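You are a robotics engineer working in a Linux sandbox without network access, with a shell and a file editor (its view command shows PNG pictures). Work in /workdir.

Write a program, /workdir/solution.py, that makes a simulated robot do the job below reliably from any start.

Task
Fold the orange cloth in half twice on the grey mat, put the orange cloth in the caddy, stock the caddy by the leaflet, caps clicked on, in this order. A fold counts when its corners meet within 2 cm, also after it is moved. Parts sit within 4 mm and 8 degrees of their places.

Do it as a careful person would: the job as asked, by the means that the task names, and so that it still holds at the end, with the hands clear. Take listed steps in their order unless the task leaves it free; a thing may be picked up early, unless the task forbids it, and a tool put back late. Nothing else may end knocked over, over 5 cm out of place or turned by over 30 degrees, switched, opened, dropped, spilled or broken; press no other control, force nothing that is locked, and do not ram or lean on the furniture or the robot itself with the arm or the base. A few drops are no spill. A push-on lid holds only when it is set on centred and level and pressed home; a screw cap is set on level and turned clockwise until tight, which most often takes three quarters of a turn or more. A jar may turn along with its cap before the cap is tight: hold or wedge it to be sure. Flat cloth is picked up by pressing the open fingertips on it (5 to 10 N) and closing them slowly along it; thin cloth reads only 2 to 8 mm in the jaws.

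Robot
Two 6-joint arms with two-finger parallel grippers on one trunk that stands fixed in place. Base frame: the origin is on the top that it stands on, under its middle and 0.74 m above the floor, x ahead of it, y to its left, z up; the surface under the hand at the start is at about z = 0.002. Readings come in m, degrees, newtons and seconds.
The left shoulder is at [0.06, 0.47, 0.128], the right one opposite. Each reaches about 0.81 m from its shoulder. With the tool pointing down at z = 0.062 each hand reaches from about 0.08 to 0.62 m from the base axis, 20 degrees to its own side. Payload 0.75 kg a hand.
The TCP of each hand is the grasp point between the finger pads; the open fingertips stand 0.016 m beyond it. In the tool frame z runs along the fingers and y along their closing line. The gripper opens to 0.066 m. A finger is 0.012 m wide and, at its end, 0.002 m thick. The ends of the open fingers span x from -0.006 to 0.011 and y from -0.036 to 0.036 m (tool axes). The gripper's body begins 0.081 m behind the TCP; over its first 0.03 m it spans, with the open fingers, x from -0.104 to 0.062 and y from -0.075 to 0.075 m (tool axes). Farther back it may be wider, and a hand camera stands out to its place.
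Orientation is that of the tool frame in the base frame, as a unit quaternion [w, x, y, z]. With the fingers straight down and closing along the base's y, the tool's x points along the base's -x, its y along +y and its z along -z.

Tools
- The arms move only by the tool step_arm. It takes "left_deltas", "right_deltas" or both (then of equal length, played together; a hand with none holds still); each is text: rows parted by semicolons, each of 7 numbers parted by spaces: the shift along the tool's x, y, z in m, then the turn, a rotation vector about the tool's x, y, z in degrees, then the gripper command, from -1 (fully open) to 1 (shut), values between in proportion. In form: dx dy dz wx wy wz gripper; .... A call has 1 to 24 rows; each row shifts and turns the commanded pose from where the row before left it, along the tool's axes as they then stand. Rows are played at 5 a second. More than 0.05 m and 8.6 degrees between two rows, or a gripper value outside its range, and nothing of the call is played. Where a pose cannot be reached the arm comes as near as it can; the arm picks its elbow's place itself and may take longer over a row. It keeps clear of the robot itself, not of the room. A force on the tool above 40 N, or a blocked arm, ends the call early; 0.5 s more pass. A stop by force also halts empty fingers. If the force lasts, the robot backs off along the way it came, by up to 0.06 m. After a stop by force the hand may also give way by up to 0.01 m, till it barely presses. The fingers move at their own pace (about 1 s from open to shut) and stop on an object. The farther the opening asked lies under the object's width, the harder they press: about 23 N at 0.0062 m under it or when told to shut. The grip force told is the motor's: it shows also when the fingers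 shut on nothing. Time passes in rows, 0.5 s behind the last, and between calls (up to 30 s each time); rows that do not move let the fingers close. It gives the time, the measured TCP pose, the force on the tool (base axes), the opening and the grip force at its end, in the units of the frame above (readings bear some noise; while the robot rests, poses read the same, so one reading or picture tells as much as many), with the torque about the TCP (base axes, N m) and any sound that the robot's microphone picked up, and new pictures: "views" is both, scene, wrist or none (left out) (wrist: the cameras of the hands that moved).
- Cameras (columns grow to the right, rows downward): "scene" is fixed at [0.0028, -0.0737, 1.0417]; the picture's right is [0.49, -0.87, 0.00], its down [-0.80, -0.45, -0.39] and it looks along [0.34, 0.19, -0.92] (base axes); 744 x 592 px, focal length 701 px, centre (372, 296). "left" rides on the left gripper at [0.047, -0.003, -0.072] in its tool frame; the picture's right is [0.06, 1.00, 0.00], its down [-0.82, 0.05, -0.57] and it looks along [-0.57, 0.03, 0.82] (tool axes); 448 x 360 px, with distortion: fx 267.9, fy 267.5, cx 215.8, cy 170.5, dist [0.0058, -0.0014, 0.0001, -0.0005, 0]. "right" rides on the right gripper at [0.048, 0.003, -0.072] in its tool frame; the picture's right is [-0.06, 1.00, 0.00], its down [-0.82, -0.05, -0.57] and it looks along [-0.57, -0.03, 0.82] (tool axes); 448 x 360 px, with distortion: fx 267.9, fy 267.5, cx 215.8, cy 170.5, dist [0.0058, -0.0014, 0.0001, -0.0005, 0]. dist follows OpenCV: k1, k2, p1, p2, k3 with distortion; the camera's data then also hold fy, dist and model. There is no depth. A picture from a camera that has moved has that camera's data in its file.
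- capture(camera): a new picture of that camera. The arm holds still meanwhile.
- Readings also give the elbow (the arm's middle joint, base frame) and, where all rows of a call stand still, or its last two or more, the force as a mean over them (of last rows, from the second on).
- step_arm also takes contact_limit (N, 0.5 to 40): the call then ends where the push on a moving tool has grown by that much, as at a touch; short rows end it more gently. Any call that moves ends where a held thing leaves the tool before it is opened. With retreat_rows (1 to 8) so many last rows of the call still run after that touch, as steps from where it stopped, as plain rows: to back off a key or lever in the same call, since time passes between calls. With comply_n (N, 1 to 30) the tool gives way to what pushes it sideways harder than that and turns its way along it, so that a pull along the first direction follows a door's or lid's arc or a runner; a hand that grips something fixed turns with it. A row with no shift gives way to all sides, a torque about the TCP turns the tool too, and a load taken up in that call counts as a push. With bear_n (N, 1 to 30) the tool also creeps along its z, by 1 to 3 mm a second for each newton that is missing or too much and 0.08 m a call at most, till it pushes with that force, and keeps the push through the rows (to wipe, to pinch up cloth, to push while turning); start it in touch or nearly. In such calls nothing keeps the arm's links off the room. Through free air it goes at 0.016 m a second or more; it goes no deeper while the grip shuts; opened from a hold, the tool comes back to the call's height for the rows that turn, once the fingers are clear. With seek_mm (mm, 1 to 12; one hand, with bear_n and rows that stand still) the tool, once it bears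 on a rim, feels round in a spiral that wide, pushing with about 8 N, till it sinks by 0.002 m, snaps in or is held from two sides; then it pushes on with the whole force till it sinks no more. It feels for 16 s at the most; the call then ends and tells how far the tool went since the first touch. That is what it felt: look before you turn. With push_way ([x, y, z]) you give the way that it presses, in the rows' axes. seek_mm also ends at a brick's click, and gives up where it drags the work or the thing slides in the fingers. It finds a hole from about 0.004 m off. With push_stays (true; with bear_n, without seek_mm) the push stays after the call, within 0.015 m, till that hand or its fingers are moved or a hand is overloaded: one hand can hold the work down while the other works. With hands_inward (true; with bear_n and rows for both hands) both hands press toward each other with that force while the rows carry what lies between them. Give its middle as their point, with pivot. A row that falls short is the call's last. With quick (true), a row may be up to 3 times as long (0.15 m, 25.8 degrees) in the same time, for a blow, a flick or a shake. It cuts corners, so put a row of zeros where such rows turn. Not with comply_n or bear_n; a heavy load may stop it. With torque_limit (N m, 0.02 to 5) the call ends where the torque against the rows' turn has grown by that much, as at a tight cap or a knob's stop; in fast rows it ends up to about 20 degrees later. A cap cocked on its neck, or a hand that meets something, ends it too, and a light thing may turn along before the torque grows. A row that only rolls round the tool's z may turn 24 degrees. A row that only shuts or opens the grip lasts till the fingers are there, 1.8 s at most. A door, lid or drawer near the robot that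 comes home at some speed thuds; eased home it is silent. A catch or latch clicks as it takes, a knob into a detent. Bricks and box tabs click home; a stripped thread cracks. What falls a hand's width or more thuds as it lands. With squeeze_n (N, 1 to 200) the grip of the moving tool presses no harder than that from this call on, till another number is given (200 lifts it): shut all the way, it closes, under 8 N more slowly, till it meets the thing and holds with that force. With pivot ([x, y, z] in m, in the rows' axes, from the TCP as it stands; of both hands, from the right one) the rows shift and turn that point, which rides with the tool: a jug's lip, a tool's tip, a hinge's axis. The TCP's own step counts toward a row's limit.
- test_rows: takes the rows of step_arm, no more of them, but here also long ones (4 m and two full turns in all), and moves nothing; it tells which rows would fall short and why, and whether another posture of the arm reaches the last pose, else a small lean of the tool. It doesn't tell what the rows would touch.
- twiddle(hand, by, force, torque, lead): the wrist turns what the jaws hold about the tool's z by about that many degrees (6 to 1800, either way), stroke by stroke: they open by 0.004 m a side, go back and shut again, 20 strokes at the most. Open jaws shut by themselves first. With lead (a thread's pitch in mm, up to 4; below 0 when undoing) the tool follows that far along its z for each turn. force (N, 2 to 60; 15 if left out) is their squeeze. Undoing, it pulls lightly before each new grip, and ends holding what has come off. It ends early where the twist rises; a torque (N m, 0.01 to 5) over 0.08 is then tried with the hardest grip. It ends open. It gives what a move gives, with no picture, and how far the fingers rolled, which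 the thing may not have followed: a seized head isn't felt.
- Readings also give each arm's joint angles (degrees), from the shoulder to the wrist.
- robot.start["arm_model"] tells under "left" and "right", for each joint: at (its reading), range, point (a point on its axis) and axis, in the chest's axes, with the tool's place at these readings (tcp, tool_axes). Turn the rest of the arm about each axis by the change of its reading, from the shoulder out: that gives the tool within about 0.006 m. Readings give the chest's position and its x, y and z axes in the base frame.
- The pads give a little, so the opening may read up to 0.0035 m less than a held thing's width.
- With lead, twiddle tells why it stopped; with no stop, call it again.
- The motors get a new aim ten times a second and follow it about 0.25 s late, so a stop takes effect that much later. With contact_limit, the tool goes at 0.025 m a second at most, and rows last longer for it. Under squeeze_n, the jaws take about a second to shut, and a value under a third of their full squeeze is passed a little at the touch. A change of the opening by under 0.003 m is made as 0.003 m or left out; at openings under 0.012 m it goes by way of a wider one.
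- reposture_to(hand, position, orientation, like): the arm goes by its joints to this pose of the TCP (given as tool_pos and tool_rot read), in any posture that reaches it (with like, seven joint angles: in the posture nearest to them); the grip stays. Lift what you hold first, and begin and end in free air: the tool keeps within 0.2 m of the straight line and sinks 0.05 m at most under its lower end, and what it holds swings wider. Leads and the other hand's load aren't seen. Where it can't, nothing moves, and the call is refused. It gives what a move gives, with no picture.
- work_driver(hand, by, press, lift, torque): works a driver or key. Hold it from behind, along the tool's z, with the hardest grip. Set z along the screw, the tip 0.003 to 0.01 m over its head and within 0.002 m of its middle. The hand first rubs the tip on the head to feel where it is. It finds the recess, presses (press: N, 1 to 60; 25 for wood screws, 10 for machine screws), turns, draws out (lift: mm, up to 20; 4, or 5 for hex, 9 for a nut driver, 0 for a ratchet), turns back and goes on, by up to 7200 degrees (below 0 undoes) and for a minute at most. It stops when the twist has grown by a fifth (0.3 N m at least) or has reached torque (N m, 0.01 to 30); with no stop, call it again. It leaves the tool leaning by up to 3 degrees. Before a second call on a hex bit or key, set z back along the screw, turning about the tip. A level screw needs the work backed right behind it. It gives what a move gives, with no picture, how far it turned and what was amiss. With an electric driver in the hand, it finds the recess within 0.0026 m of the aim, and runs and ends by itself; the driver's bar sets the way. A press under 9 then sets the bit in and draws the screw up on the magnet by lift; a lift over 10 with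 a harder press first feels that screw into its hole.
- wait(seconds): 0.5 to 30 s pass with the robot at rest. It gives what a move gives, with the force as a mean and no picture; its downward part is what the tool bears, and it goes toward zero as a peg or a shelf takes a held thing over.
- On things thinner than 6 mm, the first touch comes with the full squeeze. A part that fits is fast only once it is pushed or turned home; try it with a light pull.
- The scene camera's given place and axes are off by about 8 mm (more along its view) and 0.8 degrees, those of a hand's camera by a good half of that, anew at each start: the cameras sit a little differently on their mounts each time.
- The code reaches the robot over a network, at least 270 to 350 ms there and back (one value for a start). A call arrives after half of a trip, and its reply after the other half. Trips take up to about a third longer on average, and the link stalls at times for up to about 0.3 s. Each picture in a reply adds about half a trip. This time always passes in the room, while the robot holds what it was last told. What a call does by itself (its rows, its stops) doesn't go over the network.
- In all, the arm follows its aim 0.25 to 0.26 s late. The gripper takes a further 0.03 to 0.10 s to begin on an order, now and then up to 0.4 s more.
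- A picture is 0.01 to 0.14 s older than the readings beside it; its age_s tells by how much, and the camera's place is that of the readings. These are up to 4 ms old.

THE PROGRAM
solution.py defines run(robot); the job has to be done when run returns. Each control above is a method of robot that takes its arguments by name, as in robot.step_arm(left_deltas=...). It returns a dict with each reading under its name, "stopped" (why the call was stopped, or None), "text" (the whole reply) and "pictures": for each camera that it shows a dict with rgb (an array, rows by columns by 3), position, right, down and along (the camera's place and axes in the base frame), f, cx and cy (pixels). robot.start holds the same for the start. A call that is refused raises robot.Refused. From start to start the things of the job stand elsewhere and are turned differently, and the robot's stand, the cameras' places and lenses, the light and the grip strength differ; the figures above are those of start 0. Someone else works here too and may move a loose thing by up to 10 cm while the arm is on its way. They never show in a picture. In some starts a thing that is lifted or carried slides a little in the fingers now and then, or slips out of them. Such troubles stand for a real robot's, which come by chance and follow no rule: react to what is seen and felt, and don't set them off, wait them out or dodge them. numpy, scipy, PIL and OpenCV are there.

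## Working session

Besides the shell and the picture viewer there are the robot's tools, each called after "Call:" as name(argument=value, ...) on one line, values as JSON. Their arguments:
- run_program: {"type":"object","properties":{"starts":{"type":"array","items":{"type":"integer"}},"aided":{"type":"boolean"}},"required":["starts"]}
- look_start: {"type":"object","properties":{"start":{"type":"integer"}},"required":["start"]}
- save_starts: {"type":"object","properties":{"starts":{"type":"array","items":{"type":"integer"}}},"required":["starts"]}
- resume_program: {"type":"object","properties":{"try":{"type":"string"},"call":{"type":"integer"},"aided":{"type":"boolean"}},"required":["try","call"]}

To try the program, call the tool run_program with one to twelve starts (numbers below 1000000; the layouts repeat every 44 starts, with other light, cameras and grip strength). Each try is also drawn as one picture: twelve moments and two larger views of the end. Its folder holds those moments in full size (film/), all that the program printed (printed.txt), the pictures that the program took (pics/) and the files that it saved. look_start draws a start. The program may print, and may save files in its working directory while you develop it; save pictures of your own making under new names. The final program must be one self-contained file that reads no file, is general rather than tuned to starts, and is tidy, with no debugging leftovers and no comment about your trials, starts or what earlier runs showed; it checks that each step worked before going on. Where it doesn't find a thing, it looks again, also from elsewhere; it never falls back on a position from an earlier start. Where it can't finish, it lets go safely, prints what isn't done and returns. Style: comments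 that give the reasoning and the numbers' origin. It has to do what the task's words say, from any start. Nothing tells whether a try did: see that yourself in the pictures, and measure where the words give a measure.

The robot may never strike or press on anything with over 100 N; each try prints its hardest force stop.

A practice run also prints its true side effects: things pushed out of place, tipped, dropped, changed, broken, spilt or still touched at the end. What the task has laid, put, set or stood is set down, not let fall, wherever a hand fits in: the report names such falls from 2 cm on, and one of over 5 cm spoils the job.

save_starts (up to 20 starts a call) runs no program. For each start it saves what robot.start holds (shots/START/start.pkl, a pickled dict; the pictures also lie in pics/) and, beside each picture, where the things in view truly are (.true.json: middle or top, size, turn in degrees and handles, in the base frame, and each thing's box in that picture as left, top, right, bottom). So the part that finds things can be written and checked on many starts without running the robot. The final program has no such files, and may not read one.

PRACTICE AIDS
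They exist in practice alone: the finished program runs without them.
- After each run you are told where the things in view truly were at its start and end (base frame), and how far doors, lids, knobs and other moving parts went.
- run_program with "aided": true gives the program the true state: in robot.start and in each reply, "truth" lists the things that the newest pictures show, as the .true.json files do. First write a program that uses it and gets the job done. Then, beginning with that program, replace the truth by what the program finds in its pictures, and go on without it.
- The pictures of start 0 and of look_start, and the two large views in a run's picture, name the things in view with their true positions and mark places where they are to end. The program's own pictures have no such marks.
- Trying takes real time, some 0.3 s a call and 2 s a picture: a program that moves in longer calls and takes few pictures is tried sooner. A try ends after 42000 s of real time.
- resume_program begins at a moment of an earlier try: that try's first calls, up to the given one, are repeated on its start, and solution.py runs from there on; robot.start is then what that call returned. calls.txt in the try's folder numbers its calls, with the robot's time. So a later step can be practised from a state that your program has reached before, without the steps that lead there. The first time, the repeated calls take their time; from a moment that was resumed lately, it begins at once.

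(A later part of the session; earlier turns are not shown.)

```bash
cd /workdir; cat src/c_arm.py
```

```text
# ---------------------------------------------------------------------------------------------
# Moving the arms
# ---------------------------------------------------------------------------------------------

ROWS_PER_CALL = 24
ROW_TURN = 6.0      # of the 8.6 degrees that a row may turn; the rest is room for the trailing
TRAVEL = 0.03       # m a row (0.15 m/s) in free air
GIVE = 0.2          # degrees that a joint's reading lags for each N m, measured against the table
SAFE_Z = 0.19       # the fingertips then clear the tallest part, 0.118, with a cap in them


def trailing(side, joints, way):
    """How far each joint's command lies ahead of its reading; way (-1 to 1) is how it last turned.

    Measured in free air: the friction has a fixed part and one that grows with the load, and the
    shoulder also droops under the load.
    """
    load = gravity_torque(side, joints)
    friction = np.array([0.12, 0.15, 0.1, 0.12, 0.12, 0.12]) + np.array([0, 0.1, 0.07, 0, 0, 0]) * np.abs(load)
    return way * friction - np.array([0, 0.17, 0, 0, 0, 0]) * load


class Arms:
    """Both arms, addressed in true poses.

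    Rows are steps from the last command, which is never told. It is taken to lie ahead of the
    joint readings by the trailing, so each move also makes up for what the one before fell short.
    """

    def __init__(self, robot, world):
        self.robot, self.world, self.reply = robot, world, robot.start
        self.way = {side: np.zeros(6) for side in SHOULDER}
        self.snaps = 0      # heard so far
        self.lead = {}      # of a command that was left beyond something firm
        self.jaws = {side: self.opening(side) for side in SHOULDER}

    def joints(self, side):
        return inverse(side, *read_pose(self.reply, side))

    def pose(self, side):
        return self.world.tool_pose(side, self.joints(side))

    def tip(self, side):
        p, R = self.pose(side)
        return p + R @ TIP

    def opening(self, side):
        return self.reply[side + "_opening"]

    def told(self, side):
        """The joint readings that the last command would give in free air."""
        return self.joints(side) + self.lead.get(side, 0)

    def play(self, tracks, look=False, tied=False, **options):
        """Run equally long tracks of (joint readings, opening), one per hand, as rows.

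        Says whether they ran to their end. What hands fall short that are tied to something is
        not made up for: that would wind the soft arms up, and they would spring when let go.
        """
        steps = [self.steps(side, track) for side, track in tracks.items()]
        rows = []
        for together in zip(*steps):    # a step that is too long for one row is split
            parts = 1 + int(max(max(norm(shift) / 0.049, norm(turn) / 8.5) for shift, turn, _ in together))
            rows += [[" ".join(f"{v:.6f}" for v in (*shift @ rot(turn * k / parts) / parts, *turn / parts, grip))
                      for shift, turn, grip in together] for k in range(parts)]
        for first in range(0, len(rows), ROWS_PER_CALL):
            lines = zip(*rows[first:first + ROWS_PER_CALL])
            last = first + ROWS_PER_CALL >= len(rows)
            self.reply = self.robot.step_arm(**{side + "_deltas": "; ".join(own) for side, own in zip(tracks, lines)},
                                             views="wrist" if look and last else "none", **options)
            self.snaps += "snap" in self.reply["text"]
            dbg_move(self, {s: t[first:first + ROWS_PER_CALL] or t for s, t in tracks.items()}, options)  #DBG
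            if self.reply["stopped"] or "out of reach" in self.reply["text"]:
                return False
        if tied:
            self.lead.update({side: track[-1][0] - self.joints(side) for side, track in tracks.items()})
        return True

    def steps(self, side, track):
        """(shift, turn, gripper command) from each command of the track to the next."""
        before, steps = self.told(side), []
        self.lead.pop(side, None)
        p0, R0 = forward(side, before + trailing(side, before, self.way[side]))[:2]
        for joints, self.jaws[side] in track:
            # A joint that is asked for a tenth of a degree or more counts as turning that way.
            self.way[side] = np.clip(self.way[side] + 20 * (joints - before), -1, 1)
            p, R = forward(side, joints + trailing(side, joints, self.way[side]))[:2]
            steps.append((R0.T @ (p - p0), rotvec(R0.T @ R), np.clip(1 - 2 * self.jaws[side] / FULL_OPENING, -1, 1)))
            before, p0, R0 = joints, p, R
        return steps

    def track(self, routes, step):
        """Tracks along routes of poses; the hands pass their n-th poses at the same time."""
        tracks = {side: [] for side in routes}
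        here = {side: self.world.tool_pose(side, self.told(side)) for side in routes}
        *_, last = legs = list(zip(*routes.values()))
        for leg in legs:
            count = 0 if leg is not last else 1
            for side, end in zip(routes, leg):
                swing, roll = swing_and_roll(side, here[side], end)
                count = max(count, norm(end[0] - here[side][0]) / step, np.hypot(norm(swing), roll) / ROW_TURN)
            count = int(np.ceil(count - 1e-3))
            for side, end in zip(routes, leg):
                poses = between(side, here[side], end, np.linspace(0, 1, count + 1)[1:])
                tracks[side] += [(self.world.joints_for(side, pose), self.jaws[side]) for pose in poses]
                here[side] = end
        return tracks

    def move_all(self, routes, step=TRAVEL, rest=0, look=False, **options):
        tracks = self.track(routes, step)
        # A picture is up to 0.14 s older than its readings, so the hand rests a row before it.
        rest = max(rest, int(look))
        return self.play({side: t + t[-1:] * rest for side, t in tracks.items()}, look, **options)

    def move(self, side, *route, **options):
        return self.move_all({side: route}, **options)

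    def set_jaws(self, openings, rows=1, look=False, **options):
        tracks = {side: [(self.joints(side), o)
                         for o in np.linspace(self.jaws[side], opening, rows + 1)[1:]]
                  for side, opening in openings.items()}
        return self.play(tracks, look, **options)

    def settle(self, poses, within=0.001, tries=3):
        """Move again till the fingertips lie this close to where the poses put them."""
        for _ in range(tries):
            off = {side: [pose] for side, pose in poses.items()
                   if norm(self.tip(side) - pose[0] - pose[1] @ TIP) > within}
            if off:
                self.move_all(off, rest=1)

    def push(self, side, pose, force=0.0, rows=4):
        """Go to a pose that may be blocked, and press down on it with this force.

        Each joint is led by its own share of the load. A command that merely lies lower would
        tilt the soft arm and drag the work sideways.
        """
        start, end = self.told(side), self.world.joints_for(side, pose)
        end = end - GIVE * force * jacobian(side, end)[2]
        track = [(joints, self.jaws[side]) for joints in np.linspace(start, end, rows + 1)[1:]]
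        self.play({side: track + track[-1:]}, tied=True)

    def view(self, side):
        """The hand's picture at the end of the last move, or a new one."""
        if side not in self.reply.get("pictures", {}):
            self.reply = {**self.reply, "pictures": self.robot.capture(camera=side)["pictures"]}
        return View(self.reply, side, self.world)

    def look(self, poses):
        self.move_all({side: [pose] for side, pose in poses.items()}, look=True)
        return [self.view(side) for side in poses]


# ---------------------------------------------------------------------------------------------
# The first look round
# ---------------------------------------------------------------------------------------------

def survey_pose(x, y, yaw):
    return np.array([x, y, 0.27]), tool_rot(yaw, -12)


# Places over the table from which the cameras cover all that the hands can reach. The fingers hide
# the lower corners of a picture, so the views overlap and turn.
SURVEY = [{"left": survey_pose(*left), "right": survey_pose(*right)} for left, right in (
    ((0.33, 0.42, 0), (0.27, -0.16, 10)), ((0.30, 0.24, 0), (0.25, -0.30, 40)),
    ((0.33, 0.20, -50), (0.36, -0.34, 90)), ((0.27, 0.32, -110), (0.20, -0.22, -10)),
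    ((0.30, 0.42, -150), (0.40, -0.26, 130)), ((0.42, 0.36, -120), (0.30, -0.22, 60)))]
ELSEWHERE = [survey_pose(*place) for place in (
    (0.26, 0.50, 20), (0.40, 0.46, -60), (0.38, 0.24, 60), (0.28, 0.16, 40), (0.22, 0.14, -60),
    (0.26, 0.10, -140), (0.16, 0.24, -150), (0.24, 0.30, 170))]
PARKED = {"left": (np.array([0.30, 0.36, 0.27]), tool_rot(-20)),
          "right": (np.array([0.28, -0.44, 0.27]), tool_rot(20))}


def check_poses(side, target, turns, leans, height):
    """Reachable poses that look at the target from several sides."""
    outward = heading(target - SHOULDER[side])
    poses = [looking_at(target, outward + turn, lean, height) for turn, lean in zip(turns, leans)]
    return [pose for pose in poses if reachable(side, *pose) and pose[0][0] < 0.45]


def survey(arms):
    """Find the mat and the caddy, and calibrate both arms on them. Gives the views."""
    world = arms.world
    arms.set_jaws({side: FULL_OPENING for side in SHOULDER})
    views = [view for poses in SURVEY for view in arms.look(poses)]
    for side in SHOULDER:
        own = [view for view in views if view.side == side]
        world.mounts[side] = (np.mean([v.given_mount[0] for v in own], 0),
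                              Rotation.from_matrix([v.given_mount[1] for v in own]).mean().as_matrix())
        world.learn_cast(own)
    world.adjust(views, ("fingers",), WIDE)

    mat = find_rectangle(views, View.grey, MAT_HALF, MAT_TOP)
    if mat is None:
        raise Trouble("the mat was not found")
    world.put("mat", *mat)
    if not find_caddy(world, [view for view in views if view.side == "left"], ("mat",)):
        raise Trouble("the caddy was not found")
    world.adjust(views, ("mat", "caddy"), WIDE, keep=False)

    # Lower and leaning postures, like those of the work, pin the joints' zeros down.
    middle = world.pose("mat")[0]
    for offset, turns, leans in (((0.12, 0.1), (-25, 25), (25, 10)), ((-0.1, 0.1), (-70, 0, 70), (0, 20, 0)),
                                 ((0.1, -0.1), (-40, 40), (-15, 15))):
        for pose in check_poses("right", middle + [*offset, 0], turns, leans, 0.16):
            views += arms.look({"right": pose})
    arms.move("right", PARKED["right"])
    for target, turns, leans in ((world.point("caddy", SOCKETS.mean(0)), (-100, -35, 35, 100), (0, -15, 0, 0)),
                                 (middle + [-0.05, 0.13, 0], (-20, 15), (15, 30)),
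                                 (middle + [0.08, 0.08, 0], (0,), (35,))):
        for pose in check_poses("left", target, turns, leans, 0.18):
            views += arms.look({"left": pose})
    arms.move("left", PARKED["left"])
    world.adjust(views, ("mat", "caddy"), WIDE)
    return views
```

```bash
cd /workdir; cat src/d_room.py
```

```text
# ---------------------------------------------------------------------------------------------
# Keeping clear of things
# ---------------------------------------------------------------------------------------------


def box_points(low, high, spacing=0.014):
    ticks = [np.linspace(a, b, 2 + int((b - a) / spacing)) for a, b in zip(low, high)]
    grid = np.stack(np.meshgrid(*ticks), -1).reshape(-1, 3)
    return grid[((grid == low) | (grid == high)).any(1)]


def box_distance(points, low, high):
    beyond = np.maximum(low - points, points - high)
    return norm(np.maximum(beyond, 0)) + np.minimum(beyond.max(-1), 0)


def post_distance(points, foot, radius, height):
    """Distance from an upright cylinder."""
    out, up = norm(points[..., :2] - foot[:2]) - radius, points[..., 2] - foot[2] - height
    return np.hypot(np.maximum(out, 0), np.maximum(up, 0)) + np.minimum(np.maximum(out, up), 0)


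# Pictures show the gripper's body as a cross within its stated box: the fingers' rail, a housing
# on a stalk, the camera opposite it, and the wrist behind them (tool frame).
HAND_BOXES = np.array([[[-0.035, -0.075, -0.125], [0.035, 0.075, -0.081]],
                       [[-0.106, -0.027, -0.145], [-0.035, 0.027, -0.081]],
                       [[0.035, -0.013, -0.1], [0.064, 0.013, -0.065]],
                       [[-0.038, -0.038, -0.24], [0.038, 0.038, -0.125]]])
BODY_POINTS = np.vstack([box_points(*box) for box in HAND_BOXES])
FOREARM_RADIUS = 0.045


def finger_points(opening):
    """Points round both fingers, which widen from their ends as finger_lines() tells."""
    back = np.linspace(0, 0.09, 16)[:, None, None]
    across, out = np.linspace(0, 1, 5)[:, None], np.linspace(0, 1, 3)
    x = (0.0074 + 0.18 * back) * across + np.maximum(-0.0028 - 0.363 * back, -0.033) * (1 - across)
    y = opening / 2 + np.minimum(0.002 + 0.511 * back, 0.042) * out
    finger = np.stack(np.broadcast_arrays(x, y, TIP[2] - back), -1).reshape(-1, 3)
    return np.vstack([finger, finger * [1, -1, 1]])


def forearm_points(side, pose):
    elbow, wrist = forward(side, inverse(side, *pose))[2][2:4]
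    return np.linspace(elbow, wrist, 9)


def hands_gap(poses):
    """The room between the two hands and their forearms."""
    gaps = []
    for side, other in itertools.permutations(poses):
        (p, R), (q, S) = poses[side], poses[other]
        for points, radius in ((p + BODY_POINTS[::2] @ R.T, 0), (forearm_points(side, (p, R)), FOREARM_RADIUS)):
            gaps += [box_distance((points - q) @ S, *box).min() - radius for box in HAND_BOXES]
    left, right = (forearm_points(side, poses[side]) for side in SHOULDER)
    return min(*gaps, norm(left[:, None] - right).min() - 2 * FOREARM_RADIUS)


class Room:
    """What stands on the table."""

    def __init__(self, world):
        self.world = world
        self.feet, self.stocked = {}, {}    # of the parts: on the table, and in the caddy's frame

    def parts(self):
        return {**self.feet, **{name: self.world.point("caddy", own) for name, own in self.stocked.items()}}

    def on_table(self, p):
        """Whether a part can stand here: beside the caddy, short of the leaflet, within reach."""
        return (box_distance(self.world.own("caddy", p), BLOCK[0], TRAY[1]) > 0.003
                and -0.08 < p[0] < self.world.pose("mat")[0][0] + 0.21
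                and 0.09 < norm((p - SHOULDER["left"])[:2]) < 0.68)

    def distance(self, points, skip=()):
        # The leaflet leans back by 36 degrees from about the mat's far edge, on the caddy's side.
        mat = self.world.pose("mat")[0]
        leaflet = np.maximum((mat[0] + 0.168 - points[:, 0]) * 0.81 + points[:, 2] * 0.59,
                             mat[1] + 0.21 - points[:, 1])
        found = [leaflet, mat[0] + 0.36 - points[:, 0], post_distance(points, np.zeros(3), 0.045, 1)]
        found += [post_distance(points, shoulder, 0.075, 0.06) for shoulder in SHOULDER.values()]
        own = self.world.own("caddy", points)
        inside_tray = (TRAY_HALF - np.abs(own - TRAY_MIDDLE)[:, :2]).min(1)
        found += [box_distance(own, *BLOCK), np.maximum(box_distance(own, *TRAY), inside_tray)]
        for name, foot in self.parts().items():
            if name not in skip:
                found += [post_distance(points, foot, *post) for post in PARTS[name].posts]
        return np.min(found, 0)

    def clearance(self, pose, opening, skip=()):
        """The least room round the hand. The table counts only for what is not a finger."""
        p, R = pose
        body, fingers = p + BODY_POINTS @ R.T, p + finger_points(opening) @ R.T
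        return min(body[:, 2].min(), self.distance(np.vstack([body, fingers]), skip).min())


def tip_pose(tip, angles):
    """The TCP pose that has the fingertips' end at this place; angles as tool_rot() takes them."""
    R = tool_rot(*angles)
    return tip - R @ TIP, R


def strain(side, pose):
    """A cost, in the measure of degrees of tilt, that grows as the elbow straightens."""
    return 3 * max(0, 62 - inverse(side, *pose)[2]) if reachable(side, *pose) else np.inf


def stances(room, side, choices, opening, rises=(0,), skip=(), most=30):
    """The usable ones among (cost, fingertip place, angles), best first, also when so much higher."""
    rated = [(cost + np.hypot(*angles[1:]) + max(strain(side, tip_pose(tip + UP * h, angles)) for h in rises),
              tip, angles) for cost, tip, angles in choices]
    usable = []
    for cost, tip, angles in sorted(rated, key=lambda choice: choice[0]):
        if cost == np.inf or len(usable) == most:
            break
        clear = min(room.clearance(tip_pose(tip + UP * h, angles), opening, skip) for h in rises)
        if clear > 0.008:
            usable.append((cost + 3000 * max(0, 0.022 - clear), tip, angles))
    return sorted(usable, key=lambda choice: choice[0])


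def best_stance(room, choices, opening, rises=(0,)):
    """For one hand or two that leave each other room: {side: (fingertip place, angles)}, or None."""
    each = [stances(room, side, options, opening, rises, most=60) for side, options in choices.items()]
    for together in sorted(itertools.product(*each), key=lambda pair: sum(choice[0] for choice in pair)):
        stance = {side: choice[1:] for side, choice in zip(choices, together)}
        if len(stance) == 1 or hands_gap({side: tip_pose(*stance[side]) for side in stance}) > 0.02:
            return stance
    return None


def aloft(side, pose):
    """The pose lifted to the safe height, and drawn toward the shoulder if that overstretches the arm."""
    p, R = at_height(pose[0], max(pose[0][2], SAFE_Z)), pose[1]
    while inverse(side, p, R)[2] < 42:
        p = p + 0.005 * unit(at_height(SHOULDER[side] - p, 0))
    return p, R


def travel(arms, goals, look=False):
    """Up to the safe height, across and down. A hand that would be in the way is parked first."""
    def routes(ends):
        return {side: [aloft(side, arms.pose(side)), aloft(side, end), end] for side, end in ends.items()}

    def roomy(ends):
        ways = {side: [arms.pose(side)] * 9 for side in SHOULDER}
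        ways.update({side: between(side, *route[:2], np.linspace(0.2, 1, 8)) + route[2:]
                     for side, route in routes(ends).items()})
        return all(hands_gap(dict(zip(ways, poses))) > 0.015 for poses in zip(*ways.values()))

    if not roomy(goals):
        arms.move_all(routes(PARKED))
    return arms.move_all(routes(goals), look=look)
```

```bash
cd /workdir; cat src/f_sheet.py; cat src/g_cloth.py
```

```text
# ---------------------------------------------------------------------------------------------
# Seeing the cloth
# ---------------------------------------------------------------------------------------------

SIDE = 0.278        # of the cloth, as it measures lying flat
CLOTH_Z = 0.004     # the top of one layer on the mat


class Sheet:
    """The cloth's outline as the views show it at the height of an edge that lies on the mat."""

    @classmethod
    def seen_in(cls, views, middle, z=CLOTH_Z):
        """The largest orange thing round this place, or None."""
        grid = Map(middle - 0.36, middle + 0.36, 0.001)
        masks, seen = zip(*(grid.warp(view, view.orange(), z) for view in views))
        share = (np.array(masks) * seen).sum(0) / np.maximum(np.sum(seen, 0), 1)
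        found = blobs(share > 0.5, 5000)
        dbg_views(views)  #DBG
        return cls(grid, ndimage.binary_fill_holes(found[0]), share, np.any(seen, 0)) if found else None

    def __init__(self, grid, mask, share, seen):
        self.grid, self.mask, self.share = grid, mask, share
        self.unseen = np.sum(grow(mask, 3) & ~seen)
        self.area = self.mask.sum() * self.grid.cell ** 2 / SIDE ** 2
        self.middle = self.grid.to_table(np.argwhere(self.mask).mean(0)[::-1], 0)
        rim = max(cv2.findContours(self.mask.astype(np.uint8), cv2.RETR_EXTERNAL, cv2.CHAIN_APPROX_NONE)[0], key=len)
        self.yaw = cv2.minAreaRect(rim)[2]
        # The outline runs anticlockwise, with a point for each mm.
        rim = ndimage.gaussian_filter1d(rim[::-1, 0].astype(float), 1, 0, mode="wrap")
        run = np.r_[0, np.cumsum(norm(np.diff(rim, axis=0)))]
        self.rim = self.grid.to_table(np.stack([np.interp(np.arange(run[-1]), run, c) for c in rim.T], 1), 0)

    def border(self, way):
        """The straight line along the side that faces about this way, as (point, outward heading)."""
        way += wrap(self.yaw - way, 90)
        offsets = self.rim - self.middle
        out, along = offsets @ toward(way), offsets @ toward(way + 90)
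        keep = (out > 0) & (np.abs(along) < 0.75 * np.abs(along).max())
        fit = least_squares(lambda line: line[0] + line[1] * along[keep] - out[keep], [np.median(out[keep]), 0],
                            loss="cauchy", f_scale=0.001).x
        return self.middle + toward(way) * fit[0], way - np.degrees(np.arctan(fit[1]))

    def frame(self, way):
        """Where the four borders meet, anticlockwise from the corner ahead and to the left."""
        lines = [self.border(way + 90 * k) for k in range(4)]
        normals = np.array([toward(h)[:2] for _, h in lines])
        reach = np.array([p @ toward(h) for p, h in lines])
        return np.array([at_height(np.linalg.solve(normals[[k, k - 3]], reach[[k, k - 3]]), 0) for k in range(4)])

    def shape(self, way):
        """The frame's sides, and how far each of its corners lies off the outline."""
        frame = self.frame(way)
        return norm(frame - np.roll(frame, -1, 0)), np.array([norm(self.nearest(p) - p) for p in frame])

    def shift_in(self, view, near):
        """How far a close view has the outline round this place shifted, or None if it is not there."""
        along = unit(np.roll(self.rim, -3, 0) - np.roll(self.rim, 3, 0))
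        points = self.rim + UP * CLOTH_Z
        keep = np.flatnonzero((norm(self.rim - at_height(near, 0)) < 0.05) & view.sees(points))[::2]
        points, outward = points[keep], np.cross(along[keep], UP)
        i, found, _ = view.find_edges(points, along[keep], outward, -view.tealness, 18, 0.15)
        beyond = ((view.on_plane(found, CLOTH_Z) - points[i]) * outward[i]).sum(1)
        # The second term keeps the shift from running along a straight edge.
        fit = least_squares(lambda shift: np.r_[outward[i, :2] @ shift - beyond, shift * 0.7], [0, 0],
                            loss="cauchy", f_scale=0.001)
        dbg("shift", (fit.x * 1e3).round(1), np.sum(np.abs(fit.fun[:-2]) < 0.003), len(keep))  #DBG
        return np.r_[fit.x, 0] if np.sum(np.abs(fit.fun[:-2]) < 0.003) >= 0.35 * len(keep) else None

    def nearest(self, p):
        return self.rim[np.argmin(norm(self.rim - at_height(p, 0)))]

    def edge(self, p, way):
        """Where a line from p leaves the cloth, as a mean over the width of a pinch."""
        offsets = self.rim - at_height(p, 0)
        near = (np.abs(offsets @ toward(way + 90)) < 0.016) & (offsets @ toward(way) > 0)
        return at_height(p, 0) + toward(way) * np.median(offsets[near] @ toward(way))

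    def peaks(self):
        """Points of the outline that may be corners: (doubt, index in the outline, inward heading).

        A corner that lies free is sharp, square and at the same place in all views; the end of a
        fold is blunter, and as it stands higher the views disagree about it.
        """
        def chords(mm):
            return [unit(np.roll(self.rim, -sign * mm, 0) - self.rim) for sign in (1, -1)]

        def angles(mm):
            ahead, behind = chords(mm)
            return np.degrees(np.arctan2(np.cross(ahead, behind)[:, 2], (ahead * behind).sum(1))) % 360

        fine, mid, coarse = angles(5), angles(11), angles(22)
        disputed = ndimage.uniform_filter(4 * self.share * (1 - self.share), 21)
        result = []
        for k in np.flatnonzero((mid == ndimage.minimum_filter1d(mid, 31, mode="wrap")) & (mid < 145)):
            doubt = max(0, fine[k] - 105) + abs(mid[k] - 92) / 2 + abs(coarse[k] - 88) / 2
            doubt += 200 * sample(disputed, self.grid.to_cells(self.rim[k:k + 1]))[0]
            result.append((doubt, k, heading(sum(chords(22))[k])))
        return sorted(result)

    def hems(self):
        """Pairs of peaks that may be the ends of one hem, as (doubt, [(corner, along the hem, across it)] * 2).

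        Between neighbouring corners the outline is no longer than the hem and winds little; on
        its way to the opposite corner it has to get round a third one.
        """
        ways = np.roll(self.rim, -8, 0) - np.roll(self.rim, 8, 0)
        ways = np.degrees(np.arctan2(ways[:, 1], ways[:, 0]))
        winding = np.abs(wrap(np.roll(ways, -1) - ways))
        result = []
        for (doubt, i, inward), (other_doubt, j, other_inward) in itertools.permutations(self.peaks()[:8], 2):
            between_them = np.arange(i, i + (j - i) % len(self.rim)) % len(self.rim)
            chord = self.rim[j] - self.rim[i]
            if 0.1 < norm(chord) < SIDE + 0.012 and len(between_them) < 0.55 * len(self.rim):
                ends = (self.rim[i], inward - 45, inward + 45), (self.rim[j], other_inward + 45, other_inward - 45)
                askew = abs(wrap(ends[0][1] - heading(chord))) + abs(wrap(ends[1][1] - heading(-chord)))
                doubts = (doubt, other_doubt, askew / 6, winding[between_them[18:-18]].sum() / 5,
                          max(0, len(between_them) - 1000 * SIDE) / 2, 300 * max(0, 0.18 - norm(chord)))
                dbg_hem(ends, doubts)  #DBG
                result.append((sum(doubts), ends))
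        return sorted(result, key=lambda hem: hem[0])


def work_place(world):
    """Where the cloth is spread: on the mat, where both hands reach it and have room beside the caddy."""
    x, y, _ = world.pose("mat")[0]
    return np.array([x - 0.035, np.clip(-0.11, y - 0.035, y + 0.045), 0])


def look_at_cloth(arms):
    """Three views from nearly straight above, turned so that the fingers hide different parts.

    If they miss some of the cloth, more are added from round about.
    """
    arms.jaws.update(dict.fromkeys(SHOULDER, FULL_OPENING))
    place, views = work_place(arms.world), []
    for offset in ((0.03, 0), (0.03, 0.1), (0, -0.12), (-0.08, 0.03)):
        middle = place + [*offset, 0]
        for turn in (60, 0, -60):
            pose = looking_at(middle, heading(middle - SHOULDER["right"]) + turn, -20, 0.245)
            if reachable("right", *pose):
                travel(arms, {"right": pose} if views else {"left": PARKED["left"], "right": pose}, look=True)
                views.append(arms.view("right"))
        arms.world.adjust(views[-3:], ("mat", "caddy"), CLOSE)
        sheet = Sheet.seen_in(views, place)
        if sheet and sheet.unseen < 150:
            break
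    if not sheet:
        raise Trouble("the cloth was not found")
    return sheet
# ---------------------------------------------------------------------------------------------
# Handling the cloth
# ---------------------------------------------------------------------------------------------

PINCH = 0.032       # a narrower pinch raises too low a pleat to hold
WEDGE = 0.062
MARGIN = 0.010
STRIP_WAY, PACKET_WAY = -28, 10     # the headings along which the two folds are laid
LEANS = range(-30, 46, 5)
BANKS = (0, -15, 15, -30, 30, -45, 45)


def raised(stance, z):
    """Poses with the lowest corner of the fingertips, which are 0.01 wide, at this height."""
    return {side: tip_pose(at_height(tip, z + 0.005 * abs(np.sin(np.radians(angles[1])))), angles)
            for side, (tip, angles) in stance.items()}


def one_step(poses):
    return {side: [pose] for side, pose in poses.items()}


def shifted(arms, side, shift):
    p, R = arms.pose(side)
    return p + shift, R


def rise(arms, sides, height=0.05):
    return arms.move_all({side: [shifted(arms, side, UP * 0.02), shifted(arms, side, UP * height)]
                          for side in sides}, step=0.012)


def bear(arms, side, opening, rows, force=5, **options):
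    """Press straight down with the 5 N that take hold of cloth."""
    return arms.play({side: [(arms.joints(side), opening)] * rows}, bear_n=force,
                     push_way=(-arms.pose(side)[1][2]).round(4).tolist(), **options)


def lower(arms, stance, top):
    """Bring the fingertips to just over the cloth; the arms are too stiff to go further unfelt."""
    arms.move_all(one_step(raised(stance, top + 0.012)), step=0.01, rest=1)
    arms.settle(raised(stance, top + 0.008), 0.0015)
    arms.move_all(one_step(raised(stance, top + 0.004)), rest=1)


def come_down(arms, sheet, stance, opening, top=CLOTH_Z):
    """Lower the hands after a close look. Gives the stance as that mends it, or None if the cloth is gone."""
    arms.jaws.update(dict.fromkeys(stance, opening))
    travel(arms, raised(stance, top + 0.05), look=True)
    shifts = {side: sheet.shift_in(arms.view(side), tip) for side, (tip, _) in stance.items()}
    if any(shift is None for shift in shifts.values()):
        dbg("## GONE")  #DBG
        return None
    stance = {side: (tip + shifts[side], angles) for side, (tip, angles) in stance.items()}
    lower(arms, stance, top)
    return stance


def holds_cloth(arms, side):
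    """One layer reads 0.0012, a pleat 0.002 and more, and empty fingers less than 0.0005."""
    return arms.opening(side) > 0.001


def take(arms, sheet, stance, opening, top=CLOTH_Z):
    """Pinch the cloth and lift it a little. Says whether all hands hold it; if not, all let go."""
    stance = come_down(arms, sheet, stance, opening, top)
    if not stance:
        return False
    for side, (tip, angles) in stance.items():
        for attempt in range(3):
            if attempt:     # the edge slid out of the fingers, so they go a little further in
                tip = tip + 0.003 * unit(at_height(sheet.middle - tip, 0))
                arms.jaws[side] = opening
                rise(arms, [side], 0.025)
                lower(arms, {side: (tip, angles)}, top)
            bear(arms, side, opening, 5, squeeze_n=200)
            bear(arms, side, 0, 1, squeeze_n=20)    # under a limit the jaws shut within the one row
            dbg("pinch", side, arms.opening(side))  #DBG
            if holds_cloth(arms, side):
                break
    if all(holds_cloth(arms, side) for side in stance):
        arms.move_all(one_step(raised(stance, 0.04)), step=0.008, tied=True)
        if all(holds_cloth(arms, side) for side in stance):
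            return True
        arms.move_all(one_step(raised(stance, 0.014)), step=0.008, tied=True)
    dbg("## MISS", [arms.opening(side) for side in stance])  #DBG
    let_go(arms, stance)
    return False


def let_go(arms, sides, opening=0.026):
    arms.set_jaws(dict.fromkeys(sides, opening), rows=2)
    rise(arms, sides)


def lay(arms, plan, opening=0.026):
    """Follow a plan of plan_laying() and let go. If one hand loses the cloth, the other lays it down."""
    paces = [(0.015, 2), (0.015, 4)] + [(0.012, 0)] * (len(plan) - 3) + [(0.006, 1)]   # the rests calm its swing
    for stance, (step, rest) in zip(plan, paces):
        poses = {side: [tip_pose(*place)] for side, place in stance.items()}
        if not any(arms.move_all(poses, step=step, rest=rest, tied=True) for _ in range(2)):
            dbg("## STOP", arms.reply["stopped"])  #DBG
            break
    dbg("laid with", [arms.opening(side) for side in plan[0]], [arms.reply[side + "_contact_force"] for side in plan[0]])  #DBG
    let_go(arms, plan[0], opening)


def corner_choices(corner, along, across):
    """Pinches at a corner with the pleat along one edge, so that it sends no wave into the cloth."""
    tip = corner + toward(along) * 0.009 + toward(across) * (PINCH / 2 + 0.004)
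    return [(2 * abs(off), tip, (along + flip + off, lean, 0))
            for flip in (0, 180) for off in range(-48, 49, 8) for lean in LEANS]


def edge_choices(edge, inward):
    """Pinches whose pleat runs inward from an edge."""
    return [(3 * abs(off), edge + toward(inward) * 0.01, (inward + flip + off, lean, 0))
            for flip in (0, 180) for off in (0, -6, 6, -12, 12) for lean in LEANS]


def margin_choices(edge, inward, inset):
    """The same with the fingertips leaning so that only their outer corners touch, at this inset."""
    return [(0, edge + toward(inward) * (inset + 0.005 * np.cos(np.radians(lean))), (inward + flip, sign * lean, 0))
            for flip, sign in ((0, 1), (180, -1)) for lean in LEANS if lean >= 10]


def carried(room, before, tips, turns):
    """A stance at new places, with the hands turned along with the cloth and tilted as need be."""
    choices = {side: [(abs(off) + np.hypot(lean - angles[1], bank - angles[2]) / 2, tips[side],
                       (angles[0] + turns[side] + off, lean, bank))
                      for off in (0, -12, 12, -24, 24) for lean in LEANS for bank in BANKS]
               for side, angles in before.items()}
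    return best_stance(room, choices, 0)


def glide(length, drag):
    """Stops (way still to go, height) that brush a hanging cloth's hem on the mat and lay it down.

    The hands go further than they sink, by drag, which sweeps the hem back and pulls it straight.
    """
    return [(length + drag, length + 0.02), (length - 0.025, length - 0.03), (0.012, 0.03), (0, 0.014)]


def plan_laying(room, stance, ends, turns, way, stops):
    """Stances that lift the cloth straight up and then go along way to the ends, or None."""
    legs = [({side: at_height(tip, stops[0][1]) for side, (tip, _) in stance.items()}, dict.fromkeys(stance, 0))]
    legs += [({side: at_height(end - toward(way) * back, z) for side, end in ends.items()}, turns) for back, z in stops]
    plan = [stance]
    for tips, turned in legs:
        before = {side: (stance[side][1][0], *plan[-1][side][1][1:]) for side in stance}
        plan.append(carried(room, before, tips, turned))
        if plan[-1] is None:
            return None
    return plan[1:]
```

```bash
cd /workdir; cat src/g_fold.py; cat dev/x16.py; cat dev/hook.py
```

```text
# ---------------------------------------------------------------------------------------------
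# Spreading and folding
# ---------------------------------------------------------------------------------------------

def spread(arms, room, sheet, handled):
    """Hang the cloth by two neighbouring corners and lay it out. Says whether such were in reach.

    handled: where the last tries pinched it or left its held corners; others are tried first.
    """
    options = []
    for doubt, ends in sheet.hems():
        for left, right in itertools.permutations(ends):
            turn = abs(wrap(heading(left[0] - right[0]) - 90))
            again = [sum(norm(corner - p) < 0.03 for p in handled) for corner, _, _ in ends]
            if turn < 100:
                options.append((doubt + turn / 10 + 30 * sum(again) + 150 * min(again), {"left": left, "right": right}))
    # The hem is held a little taut, and laid 0.02 beyond its place, which the tug takes back.
    place = work_place(room.world)
    ends = {side: place + [SIDE / 2 + 0.02, sign * (SIDE / 2 - 0.007), 0] for side, sign in zip(SHOULDER, (1, -1))}
    for doubt, corners in sorted(options, key=lambda option: option[0])[:6]:
        stance = best_stance(room, {side: corner_choices(at_height(p, CLOTH_Z), along, across)
                                    for side, (p, along, across) in corners.items()}, PINCH, (0, 0.05))
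        turns = {side: wrap(way - corners[side][1]) for side, way in zip(SHOULDER, (-90, 90))}
        plan = stance and doubt < 330 and plan_laying(room, stance, ends, turns, 0, glide(SIDE - 0.03, 0.04))
        if plan:
            dbg_pair(doubt, corners); dbg_plan([stance] + plan)  #DBG
            if take(arms, sheet, stance, PINCH):
                lay(arms, plan, 0.034)
                handled[:] = ends.values()
            else:
                handled += [corner for corner, _, _ in corners.values()]
            return True
    return False


def toss(arms, room, sheet, count):
    """Hang the cloth by one point and draw it out over the mat, which turns other corners up."""
    place = work_place(room.world)
    way = (-60, 70, -90, 40)[count % 4]
    points = [(sheet.rim[k], inward) for _, k, inward in sheet.peaks()[:4]]
    for (p, inward), side in itertools.product(points, ("right", "left")):
        choices = [(abs(off) / 4, at_height(p + toward(inward) * 0.03, CLOTH_Z), (inward + off, lean, 0))
                   for off in range(-180, 180, 20) for lean in LEANS]
        stance = best_stance(room, {side: choices}, PINCH, (0, 0.05))
        plan = stance and plan_laying(room, stance, {side: place + toward(way) * 0.13}, {side: 0}, way, glide(0.28, 0))
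        if plan:
            dbg("## toss", side); dbg_plan([stance] + plan)  #DBG
            if take(arms, sheet, stance, PINCH):
                lay(arms, plan, 0.034)
            return
    raise Trouble("the cloth lies out of reach")


def tug(arms, room, sheet, way):
    """Draw the cloth by two corners ahead (way 1) or back (-1); that unrolls the hem which trails.

    Shut fingertips do it by friction, as a pinch would roll another hem. They also go apart as far
    as the corners are short of the cloth's width.
    """
    frame = sheet.frame(0)
    outward = {"left": 90 - 45 * way, "right": 45 * way - 90}
    corners = {side: sheet.nearest(frame[k] + toward(outward[side]) * 0.02)
               for side, k in zip(SHOULDER, (0, 3) if way > 0 else (1, 2))}
    across = corners["left"] - corners["right"]
    apart = unit(across) * np.clip(SIDE + 0.001 - norm(across), 0, 0.03) / 2
    stance = best_stance(room, {side: [(0, at_height(p - toward(outward[side]) * 0.016, CLOTH_Z), (yaw, lean, 0))
                                       for yaw in range(0, 360, 20) for lean in LEANS]
                                for side, p in corners.items()}, 0, (0, 0.05))
    dbg_plan([stance])  #DBG
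    if stance and come_down(arms, sheet, stance, 0):
        tracks = arms.track({side: [shifted(arms, side, toward(0) * way * 0.05 + apart * sign)]
                             for side, sign in zip(SHOULDER, (1, -1))}, 0.008)
        arms.play({side: [(arms.joints(side), 0)] * 4 + track + track[-1:] for side, track in tracks.items()}, bear_n=4)
        rise(arms, stance)


def fold(arms, room, sheet, choices, middle, crease, drag, opening, top):
    """Pinch both ends of the crease to be, so that the cloth hangs doubled, and lay it down so.

    The crease ends up through middle, with that heading. Says whether the cloth was lifted.
    """
    stance = best_stance(room, choices, opening, (0, 0.05))
    if not stance:
        return False
    line = stance["left"][0] - stance["right"][0]
    ends = {side: middle + toward(crease) * sign * norm(line) / 2 for side, sign in zip(SHOULDER, (1, -1))}
    plan = plan_laying(room, stance, ends, dict.fromkeys(stance, wrap(crease - heading(line))), crease - 90,
                       glide(SIDE / 2, drag))
    dbg_plan([stance] + (plan or []))  #DBG
    if not (plan and take(arms, sheet, stance, opening, top)):
        return False
    lay(arms, plan)
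    return True


def fold_first(arms, room, sheet):
    """The far half, which ends up below, is made longer by the MARGIN, for the second fold's pinch.

    The strip is laid aslant, so that the left hand has the nearer pinch of that fold.
    """
    frame = sheet.frame(0)
    points = {side: (frame[near] + frame[far]) / 2 - unit(frame[far] - frame[near]) * MARGIN / 2
              for side, near, far in (("left", 1, 0), ("right", 2, 3))}
    choices = {}
    for side, other in itertools.permutations(points):
        inward = heading(points[other] - points[side])
        edge = sheet.edge(points[side] + toward(inward) * 0.05, inward + 180)
        choices[side] = edge_choices(at_height(edge, CLOTH_Z), inward)
    return fold(arms, room, sheet, choices, work_place(room.world) + [0.055, -0.045, 0], STRIP_WAY + 90, 0.05, PINCH, CLOTH_Z)


def fold_second(arms, room, sheet):
    """A pinch takes only the layer on top, so the open side is held by the lower layer's margin."""
    frame = sheet.frame(STRIP_WAY)
    open_side, closed_side = (frame[1] + frame[2]) / 2, (frame[0] + frame[3]) / 2
    out = heading(open_side - closed_side)
    choices = {side: margin_choices(at_height(sheet.edge(p - toward(way) * 0.05, way), 0.005), way + 180, inset)
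               for side, p, way, inset in (("left", open_side, out, 0.004), ("right", closed_side, out + 180, 0.005))}
    return fold(arms, room, sheet, choices, work_place(room.world) + [0.09, 0.03, 0], PACKET_WAY + 90, 0.07, PINCH + 0.004, 0.005)


def flaws(sheet, way, length, width):
    """How far the sides are off a rectangle's, and how far its corners lie off the outline."""
    sides, gaps = sheet.shape(way)
    return sides - [length, width, length, width], gaps


def is_flat(sheet):
    sides, gaps = flaws(sheet, 0, SIDE, SIDE)
    return sheet.area > 0.98 and np.abs(sides).max() < 0.007 and gaps.max() < 0.007


def is_strip(sheet):
    sides, gaps = flaws(sheet, STRIP_WAY, (SIDE + MARGIN) / 2, SIDE)
    return 0.48 < sheet.area < 0.57 and np.abs(sides).max() < 0.012 and gaps.max() < 0.012


def is_packet(sheet, way):
    sides, gaps = flaws(sheet, way, SIDE / 2, (SIDE + MARGIN) / 2)
    return 0.23 < sheet.area < 0.3 and np.abs(sides).max() < 0.014 and gaps.max() < 0.014


def fold_twice(arms, room):
    """Each step is chosen by what the last one has left; a poor fold is spread out again."""
    folds, tugs, tosses, handled = 0, [], 0, []
    for _ in range(10):
        sheet = look_at_cloth(arms)
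        dbg_look(arms, sheet, folds)  #DBG
        if folds == 2 and is_packet(sheet, PACKET_WAY):
            return sheet
        if folds == 1 and is_strip(sheet) and len(tugs) < 3:
            folds += fold_second(arms, room, sheet)
            tugs.append(0)
        elif folds:
            toss(arms, room, sheet, tosses)
            folds, tugs, tosses, handled = 0, [], tosses + 1, []
        elif is_flat(sheet) and len(tugs) < 5:
            folds, tugs = (1, []) if fold_first(arms, room, sheet) else (0, tugs + [0])
        elif sheet.area > 0.86 and len(tugs) < 3:
            tugs.append(1 if tugs[-1:] == [-1] else -1)
            tug(arms, room, sheet, tugs[-1])
        else:
            tugs = []
            if not spread(arms, room, sheet, handled):
                toss(arms, room, sheet, tosses)
                tosses += 1
    raise Trouble("the cloth is not folded")
def main(robot):
    arms=Arms(robot,World());views=survey(arms);room=Room(arms.world);dbg_save('survey',arms)
    note_parts(room,[v for v in views if v.side=='left'][:6],list(PARTS));dbg('found',len(room.feet))
    fold_twice(arms,room)
# ---- dev only ----
import pickle, os, sys, time, traceback
np.set_printoptions(precision=4, suppress=True, linewidth=220)
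LOG = []; TAG = ['']; OFF = [0]
def dbg(*a):
    with open('dbg.txt', 'a') as f: print(*a, file=f)
def dbg_tag(t): TAG[0] = t; dbg('##', t)
def dbg_img(name, im):
    os.makedirs('dbg', exist_ok=True); cv2.imwrite('dbg/%03d_%s.jpg' % (len(LOG) - 1, name), im)
def dbg_move(arms, tracks, options):
    r = arms.reply; LOG[-1][1]['_state'] = arms.world.state.copy()
    extra = [l for l in r['text'].split('\n') if not l.startswith(('left_', 'right_', 'chest', 'left joints', 'right joints', 'time_s', 'truth', 'stops so far'))]
    for s in tracks:
        dbg('%3d %4.0f' % (len(LOG) - 1, r['time_s']), s[0], 'n%d' % len(tracks[s]), np.round(arms.tip(s), 4), 'e', np.round(difference(arms.pose(s), arms.world.tool_pose(s, tracks[s][-1][0])), 1), 'F', r[s + '_contact_force'], 'op', r[s + '_opening'], r[s + '_grasp_force'], options or '', str(extra)[:300] if extra else '')
def dbg_truth(name):
    for _, r in LOG[::-1]:
        for t in r.get('truth', []):
            if t['name'] == name: return t
class Rec:
    def __init__(s, robot):
        s.r = robot; s.start = robot.start; s.Refused = robot.Refused; LOG.append(('start', dict(robot.start)))
    def __getattr__(s, name):
        def f(**k):
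            r = getattr(s.r, name)(**k); d = dict(r); d['_call'] = (name, k); LOG.append((TAG[0], d)); return r
        return f
def dbg_key(r): return tuple(np.round(np.r_[r['time_s'], r['left_tool_pos'], r['right_tool_pos']], 4).tolist())
def dbg_save(name, arms, **extra):
    """state for resuming at the present call"""
    a = {k: v for k, v in vars(arms).items() if k not in ('robot', 'world', 'reply')}
    pickle.dump((dbg_key(arms.reply), dict(vars(arms.world)), a, extra), open('state_%s_%d.pkl' % (name, OFF[0] + len(LOG) - 1), 'wb'))
    dbg('saved', name, OFF[0] + len(LOG) - 1, arms.reply['time_s'])
def dbg_resume(robot):
    """arms, extra for a resumed try, or None"""
    import glob
    if robot.start['time_s'] == 0: return None
    key = np.array(dbg_key(robot.start)); best = None
    for f in glob.glob('/workdir/runs/*/state_*.pkl'):
        try: k, w, a, extra = pickle.load(open(f, 'rb'))
        except Exception: continue
        d = np.abs(np.array(k) - key) @ np.r_[0.001, np.ones(6)]
        if best is None or d < best[0]: best = d, f, w, a, extra
    d, f, w, a, extra = best; dbg('resumed', f, d); OFF[0] = int(f[:-4].split('_')[-1])
    world = World(); vars(world).update(w); arms = Arms(robot, world); vars(arms).update({k: v for k, v in a.items() if k not in ('told', 'lead')})
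    return arms, extra
def dbg_begin(robot):
    got = dbg_resume(robot)
    if got: return got[0]
    arms = Arms(robot, World()); survey(arms); w = arms.world
    for s in SHOULDER: dbg(s, np.round(w.arm(s), 1))
    for t, n in (('mat', 'grey mat'), ('caddy', 'teal cleaning caddy')): dbg(t, w.pose(t)[0], heading(w.pose(t)[1][:, 0]), dbg_truth(n))
    dbg_save('survey', arms); return arms
def dev_run(robot, main):
    try: main(Rec(robot))
    except Exception: dbg(traceback.format_exc()); print(traceback.format_exc().split("\n")[-2][-120:])
    finally:
        for _, r in LOG:
            if 'pictures' in r: r['pictures'] = {c: {**P, 'rgb': None, 'png': cv2.imencode('.png', P['rgb'])[1]} for c, P in r['pictures'].items()}
        pickle.dump(LOG, open('log.pkl', 'wb'))
LIKE = []
def dbg_like(*a): LIKE.append(a)
SH=dict(zip(['bottle','blower','tube','pot','blue cap','black cap','lid'],['white spray bottle','red air blower','yellow swab tube','green putty pot','blue bottle cap','black tube cap','green pot lid']))
def dbg_name(): return os.getcwd().split('/')[-1].replace('start','')
def dbg_part(v,poses,tag):
    if not LOG:return
    im=cv2.resize(np.ascontiguousarray(v.rgb[...,::-1]),None,fx=2,fy=2,interpolation=cv2.INTER_CUBIC)
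    P=[PARTS[n].outline(v,p)[0] for n,p in poses]+[v.world.point('caddy',e.at) for e in(CADDY_EDGES,RIM_EDGES)];P=np.vstack(P)
    for p in v.pixels(P)[v.depth(P)>.02]:cv2.circle(im,tuple(np.clip((p+.5)*2-.5,-1e4,1e4).round().astype(int).tolist()),2,(255,0,255),-1)
    cv2.putText(im,dbg_name()+' %d '%(len(LOG)-1)+tag,(3,40),0,1.4,(0,255,255),3);dbg_img('P_'+tag.replace(' ',''),im)
def dbg_lost(arms,name,load):
    dbg('## LOST',name,'held' if load else 'pick',arms.reply['stopped'])
    if 'truth' in LOG[0][1]:arms.robot.capture(camera='scene');dbg(dbg_truth(SH[name]))
def dbg_result(arms,room,name):
    if 'truth' not in LOG[0][1]:return
    arms.robot.capture(camera='left');t=dbg_truth(SH[name]);c=dbg_truth('teal cleaning caddy');own=(np.array(t['centre'])-c['centre'])@rot_z(c['yaw'])
    dbg('## RESULT',name,((np.r_[own[:2],t['foot_top_z'][0]]-room.stocked[name])*1e3).round(1),t['tilt'],'caddy',c['centre'][:2],c['yaw'])
def dbg_held(arms,load,own=None):
    v=arms.view('left');dbg_part(v,[(load.name,load.pose(v.tool))],'held '+load.name)
    if 'truth' not in LOG[0][1]:return
    t=dbg_truth(SH[load.name]);c=dbg_truth('teal cleaning caddy');f=load.pose(arms.pose('left'))[0]
    tp=arms.world.point('caddy',(at_height(np.array(t['centre'])-c['centre'],0))@rot_z(c['yaw']))
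    d=(at_height(tp,t['foot_top_z'][0])-f)@arms.pose('left')[1]
    dbg('true',(d*1e3).round(1),t['tilt'],'' if own is None else ('off',((tp-arms.world.point('caddy',own))@arms.pose('left')[1]*1e3)[:2].round(1).tolist()))
def dbg_at(arms,load,aim,f=''):
    dbg("at",f,((load.pose(arms.pose(HAND))[0]-aim)@arms.pose(HAND)[1]*[1e3,1e3,-1e3]).round(1),arms.reply["left_contact_force"][2],(arms.reply["stopped"] or "")[:12],arms.snaps)
HEMS=[]
def dbg_hem(e,d):HEMS.append((e,d))
VIEWS=[[]];CORN=[None]
def dbg_views(v):VIEWS[0]=v
def dbg_shift(arms):
    t=dbg_truth('grey mat');p,R=arms.world.pose('mat');A=rot_z(wrap(heading(R[:,0])-90,180))
    return lambda q:at_height(p+A@(np.array(q)-t['top']),q[2])
def dbg_corners(arms):
    t=dbg_truth('orange cloth')
    if not t:return np.zeros((0,3))
    f=dbg_shift(arms);c=CORN[0]=np.array([f(q) for q in t['own_corners']])
    dbg('cloth',(c*1e3).round().astype(int).tolist(),t['lies_open'],t['top_z'],'sides',(norm(c-np.roll(c,1,0))*1e3).round().astype(int),'diag',(norm(c[:2]-c[2:])*1e3).round().astype(int))
    return c
def dbg_pair(d,corners):
    c=CORN[0];f=lambda p:'?' if c is None else (lambda d:str(d.argmin()) if d.min()<.012 else '%d~'%d.argmin() if d.min()<.03 else 'x')(norm(c[:,:2]-p[:2]))
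    dbg('## pair',round(d),'-'.join(f(v[0]) for v in corners.values()))
def dbg_plan(x):dbg('plan',[{s[0]:np.round(np.r_[st[s][0][:2]*1e3,wrap(st[s][1][0]),st[s][1][1:]]).astype(int).tolist() for s in st} if st else None for st in x])
def dbg_look(arms,sh,folds,way=None):
    tag=['heap' if len([1 for t,_ in LOG if t])==0 else 'laid','strip','packet','tray'][folds];dbg_tag(tag);c=dbg_corners(arms)
    sides,gaps=sh.shape([0,STRIP_WAY,PACKET_WAY,way][folds]);m=''
    if len(c) and folds:
        D=norm(c[:,None]-c);m='MIS %d'%(1e3*(np.sort(D,1)[:,1].max() if folds==1 else D.max()))
    dbg('sheet %s %.3f'%(tag,sh.area),(sides*1e3).round().astype(int).tolist(),(gaps*1e3).round().astype(int).tolist(),m,'unseen',sh.unseen)
    dbg_sheet(sh,c,tag,.19 if folds<2 else .12);dbg_save(tag,arms)
def dbg_sheet(sh,c,tag,half=.19):
    cell=half/300;u=np.arange(half,-half,-cell)[:600];m=sh.middle;X,Y=np.meshgrid(m[0]+u,m[1]+u,indexing='ij');P=np.stack([X,Y,X*0+.004],-1)
    acc=np.zeros((600,600,3));n=np.zeros((600,600,1))
    for v in VIEWS[0]:
        px=v.pixels(P).astype(np.float32);im=cv2.remap(np.ascontiguousarray(v.rgb[...,::-1]),px[...,0],px[...,1],cv2.INTER_CUBIC);s=v.sees(P)[...,None];acc+=im*s;n+=s
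    im=(acc/np.maximum(n,1)).astype(np.uint8);f=lambda p:(int((m[1]+half-p[1])/cell),int((m[0]+half-p[0])/cell))
    for k,p in enumerate(c):cv2.circle(im,f(p),4,(0,255,0),2);cv2.putText(im,str(k),f(p),0,1,(255,255,255),2)
    cv2.putText(im,dbg_name()+' '+tag,(3,40),0,1.4,(0,255,255),3);dbg_img('S_'+tag,im)
```

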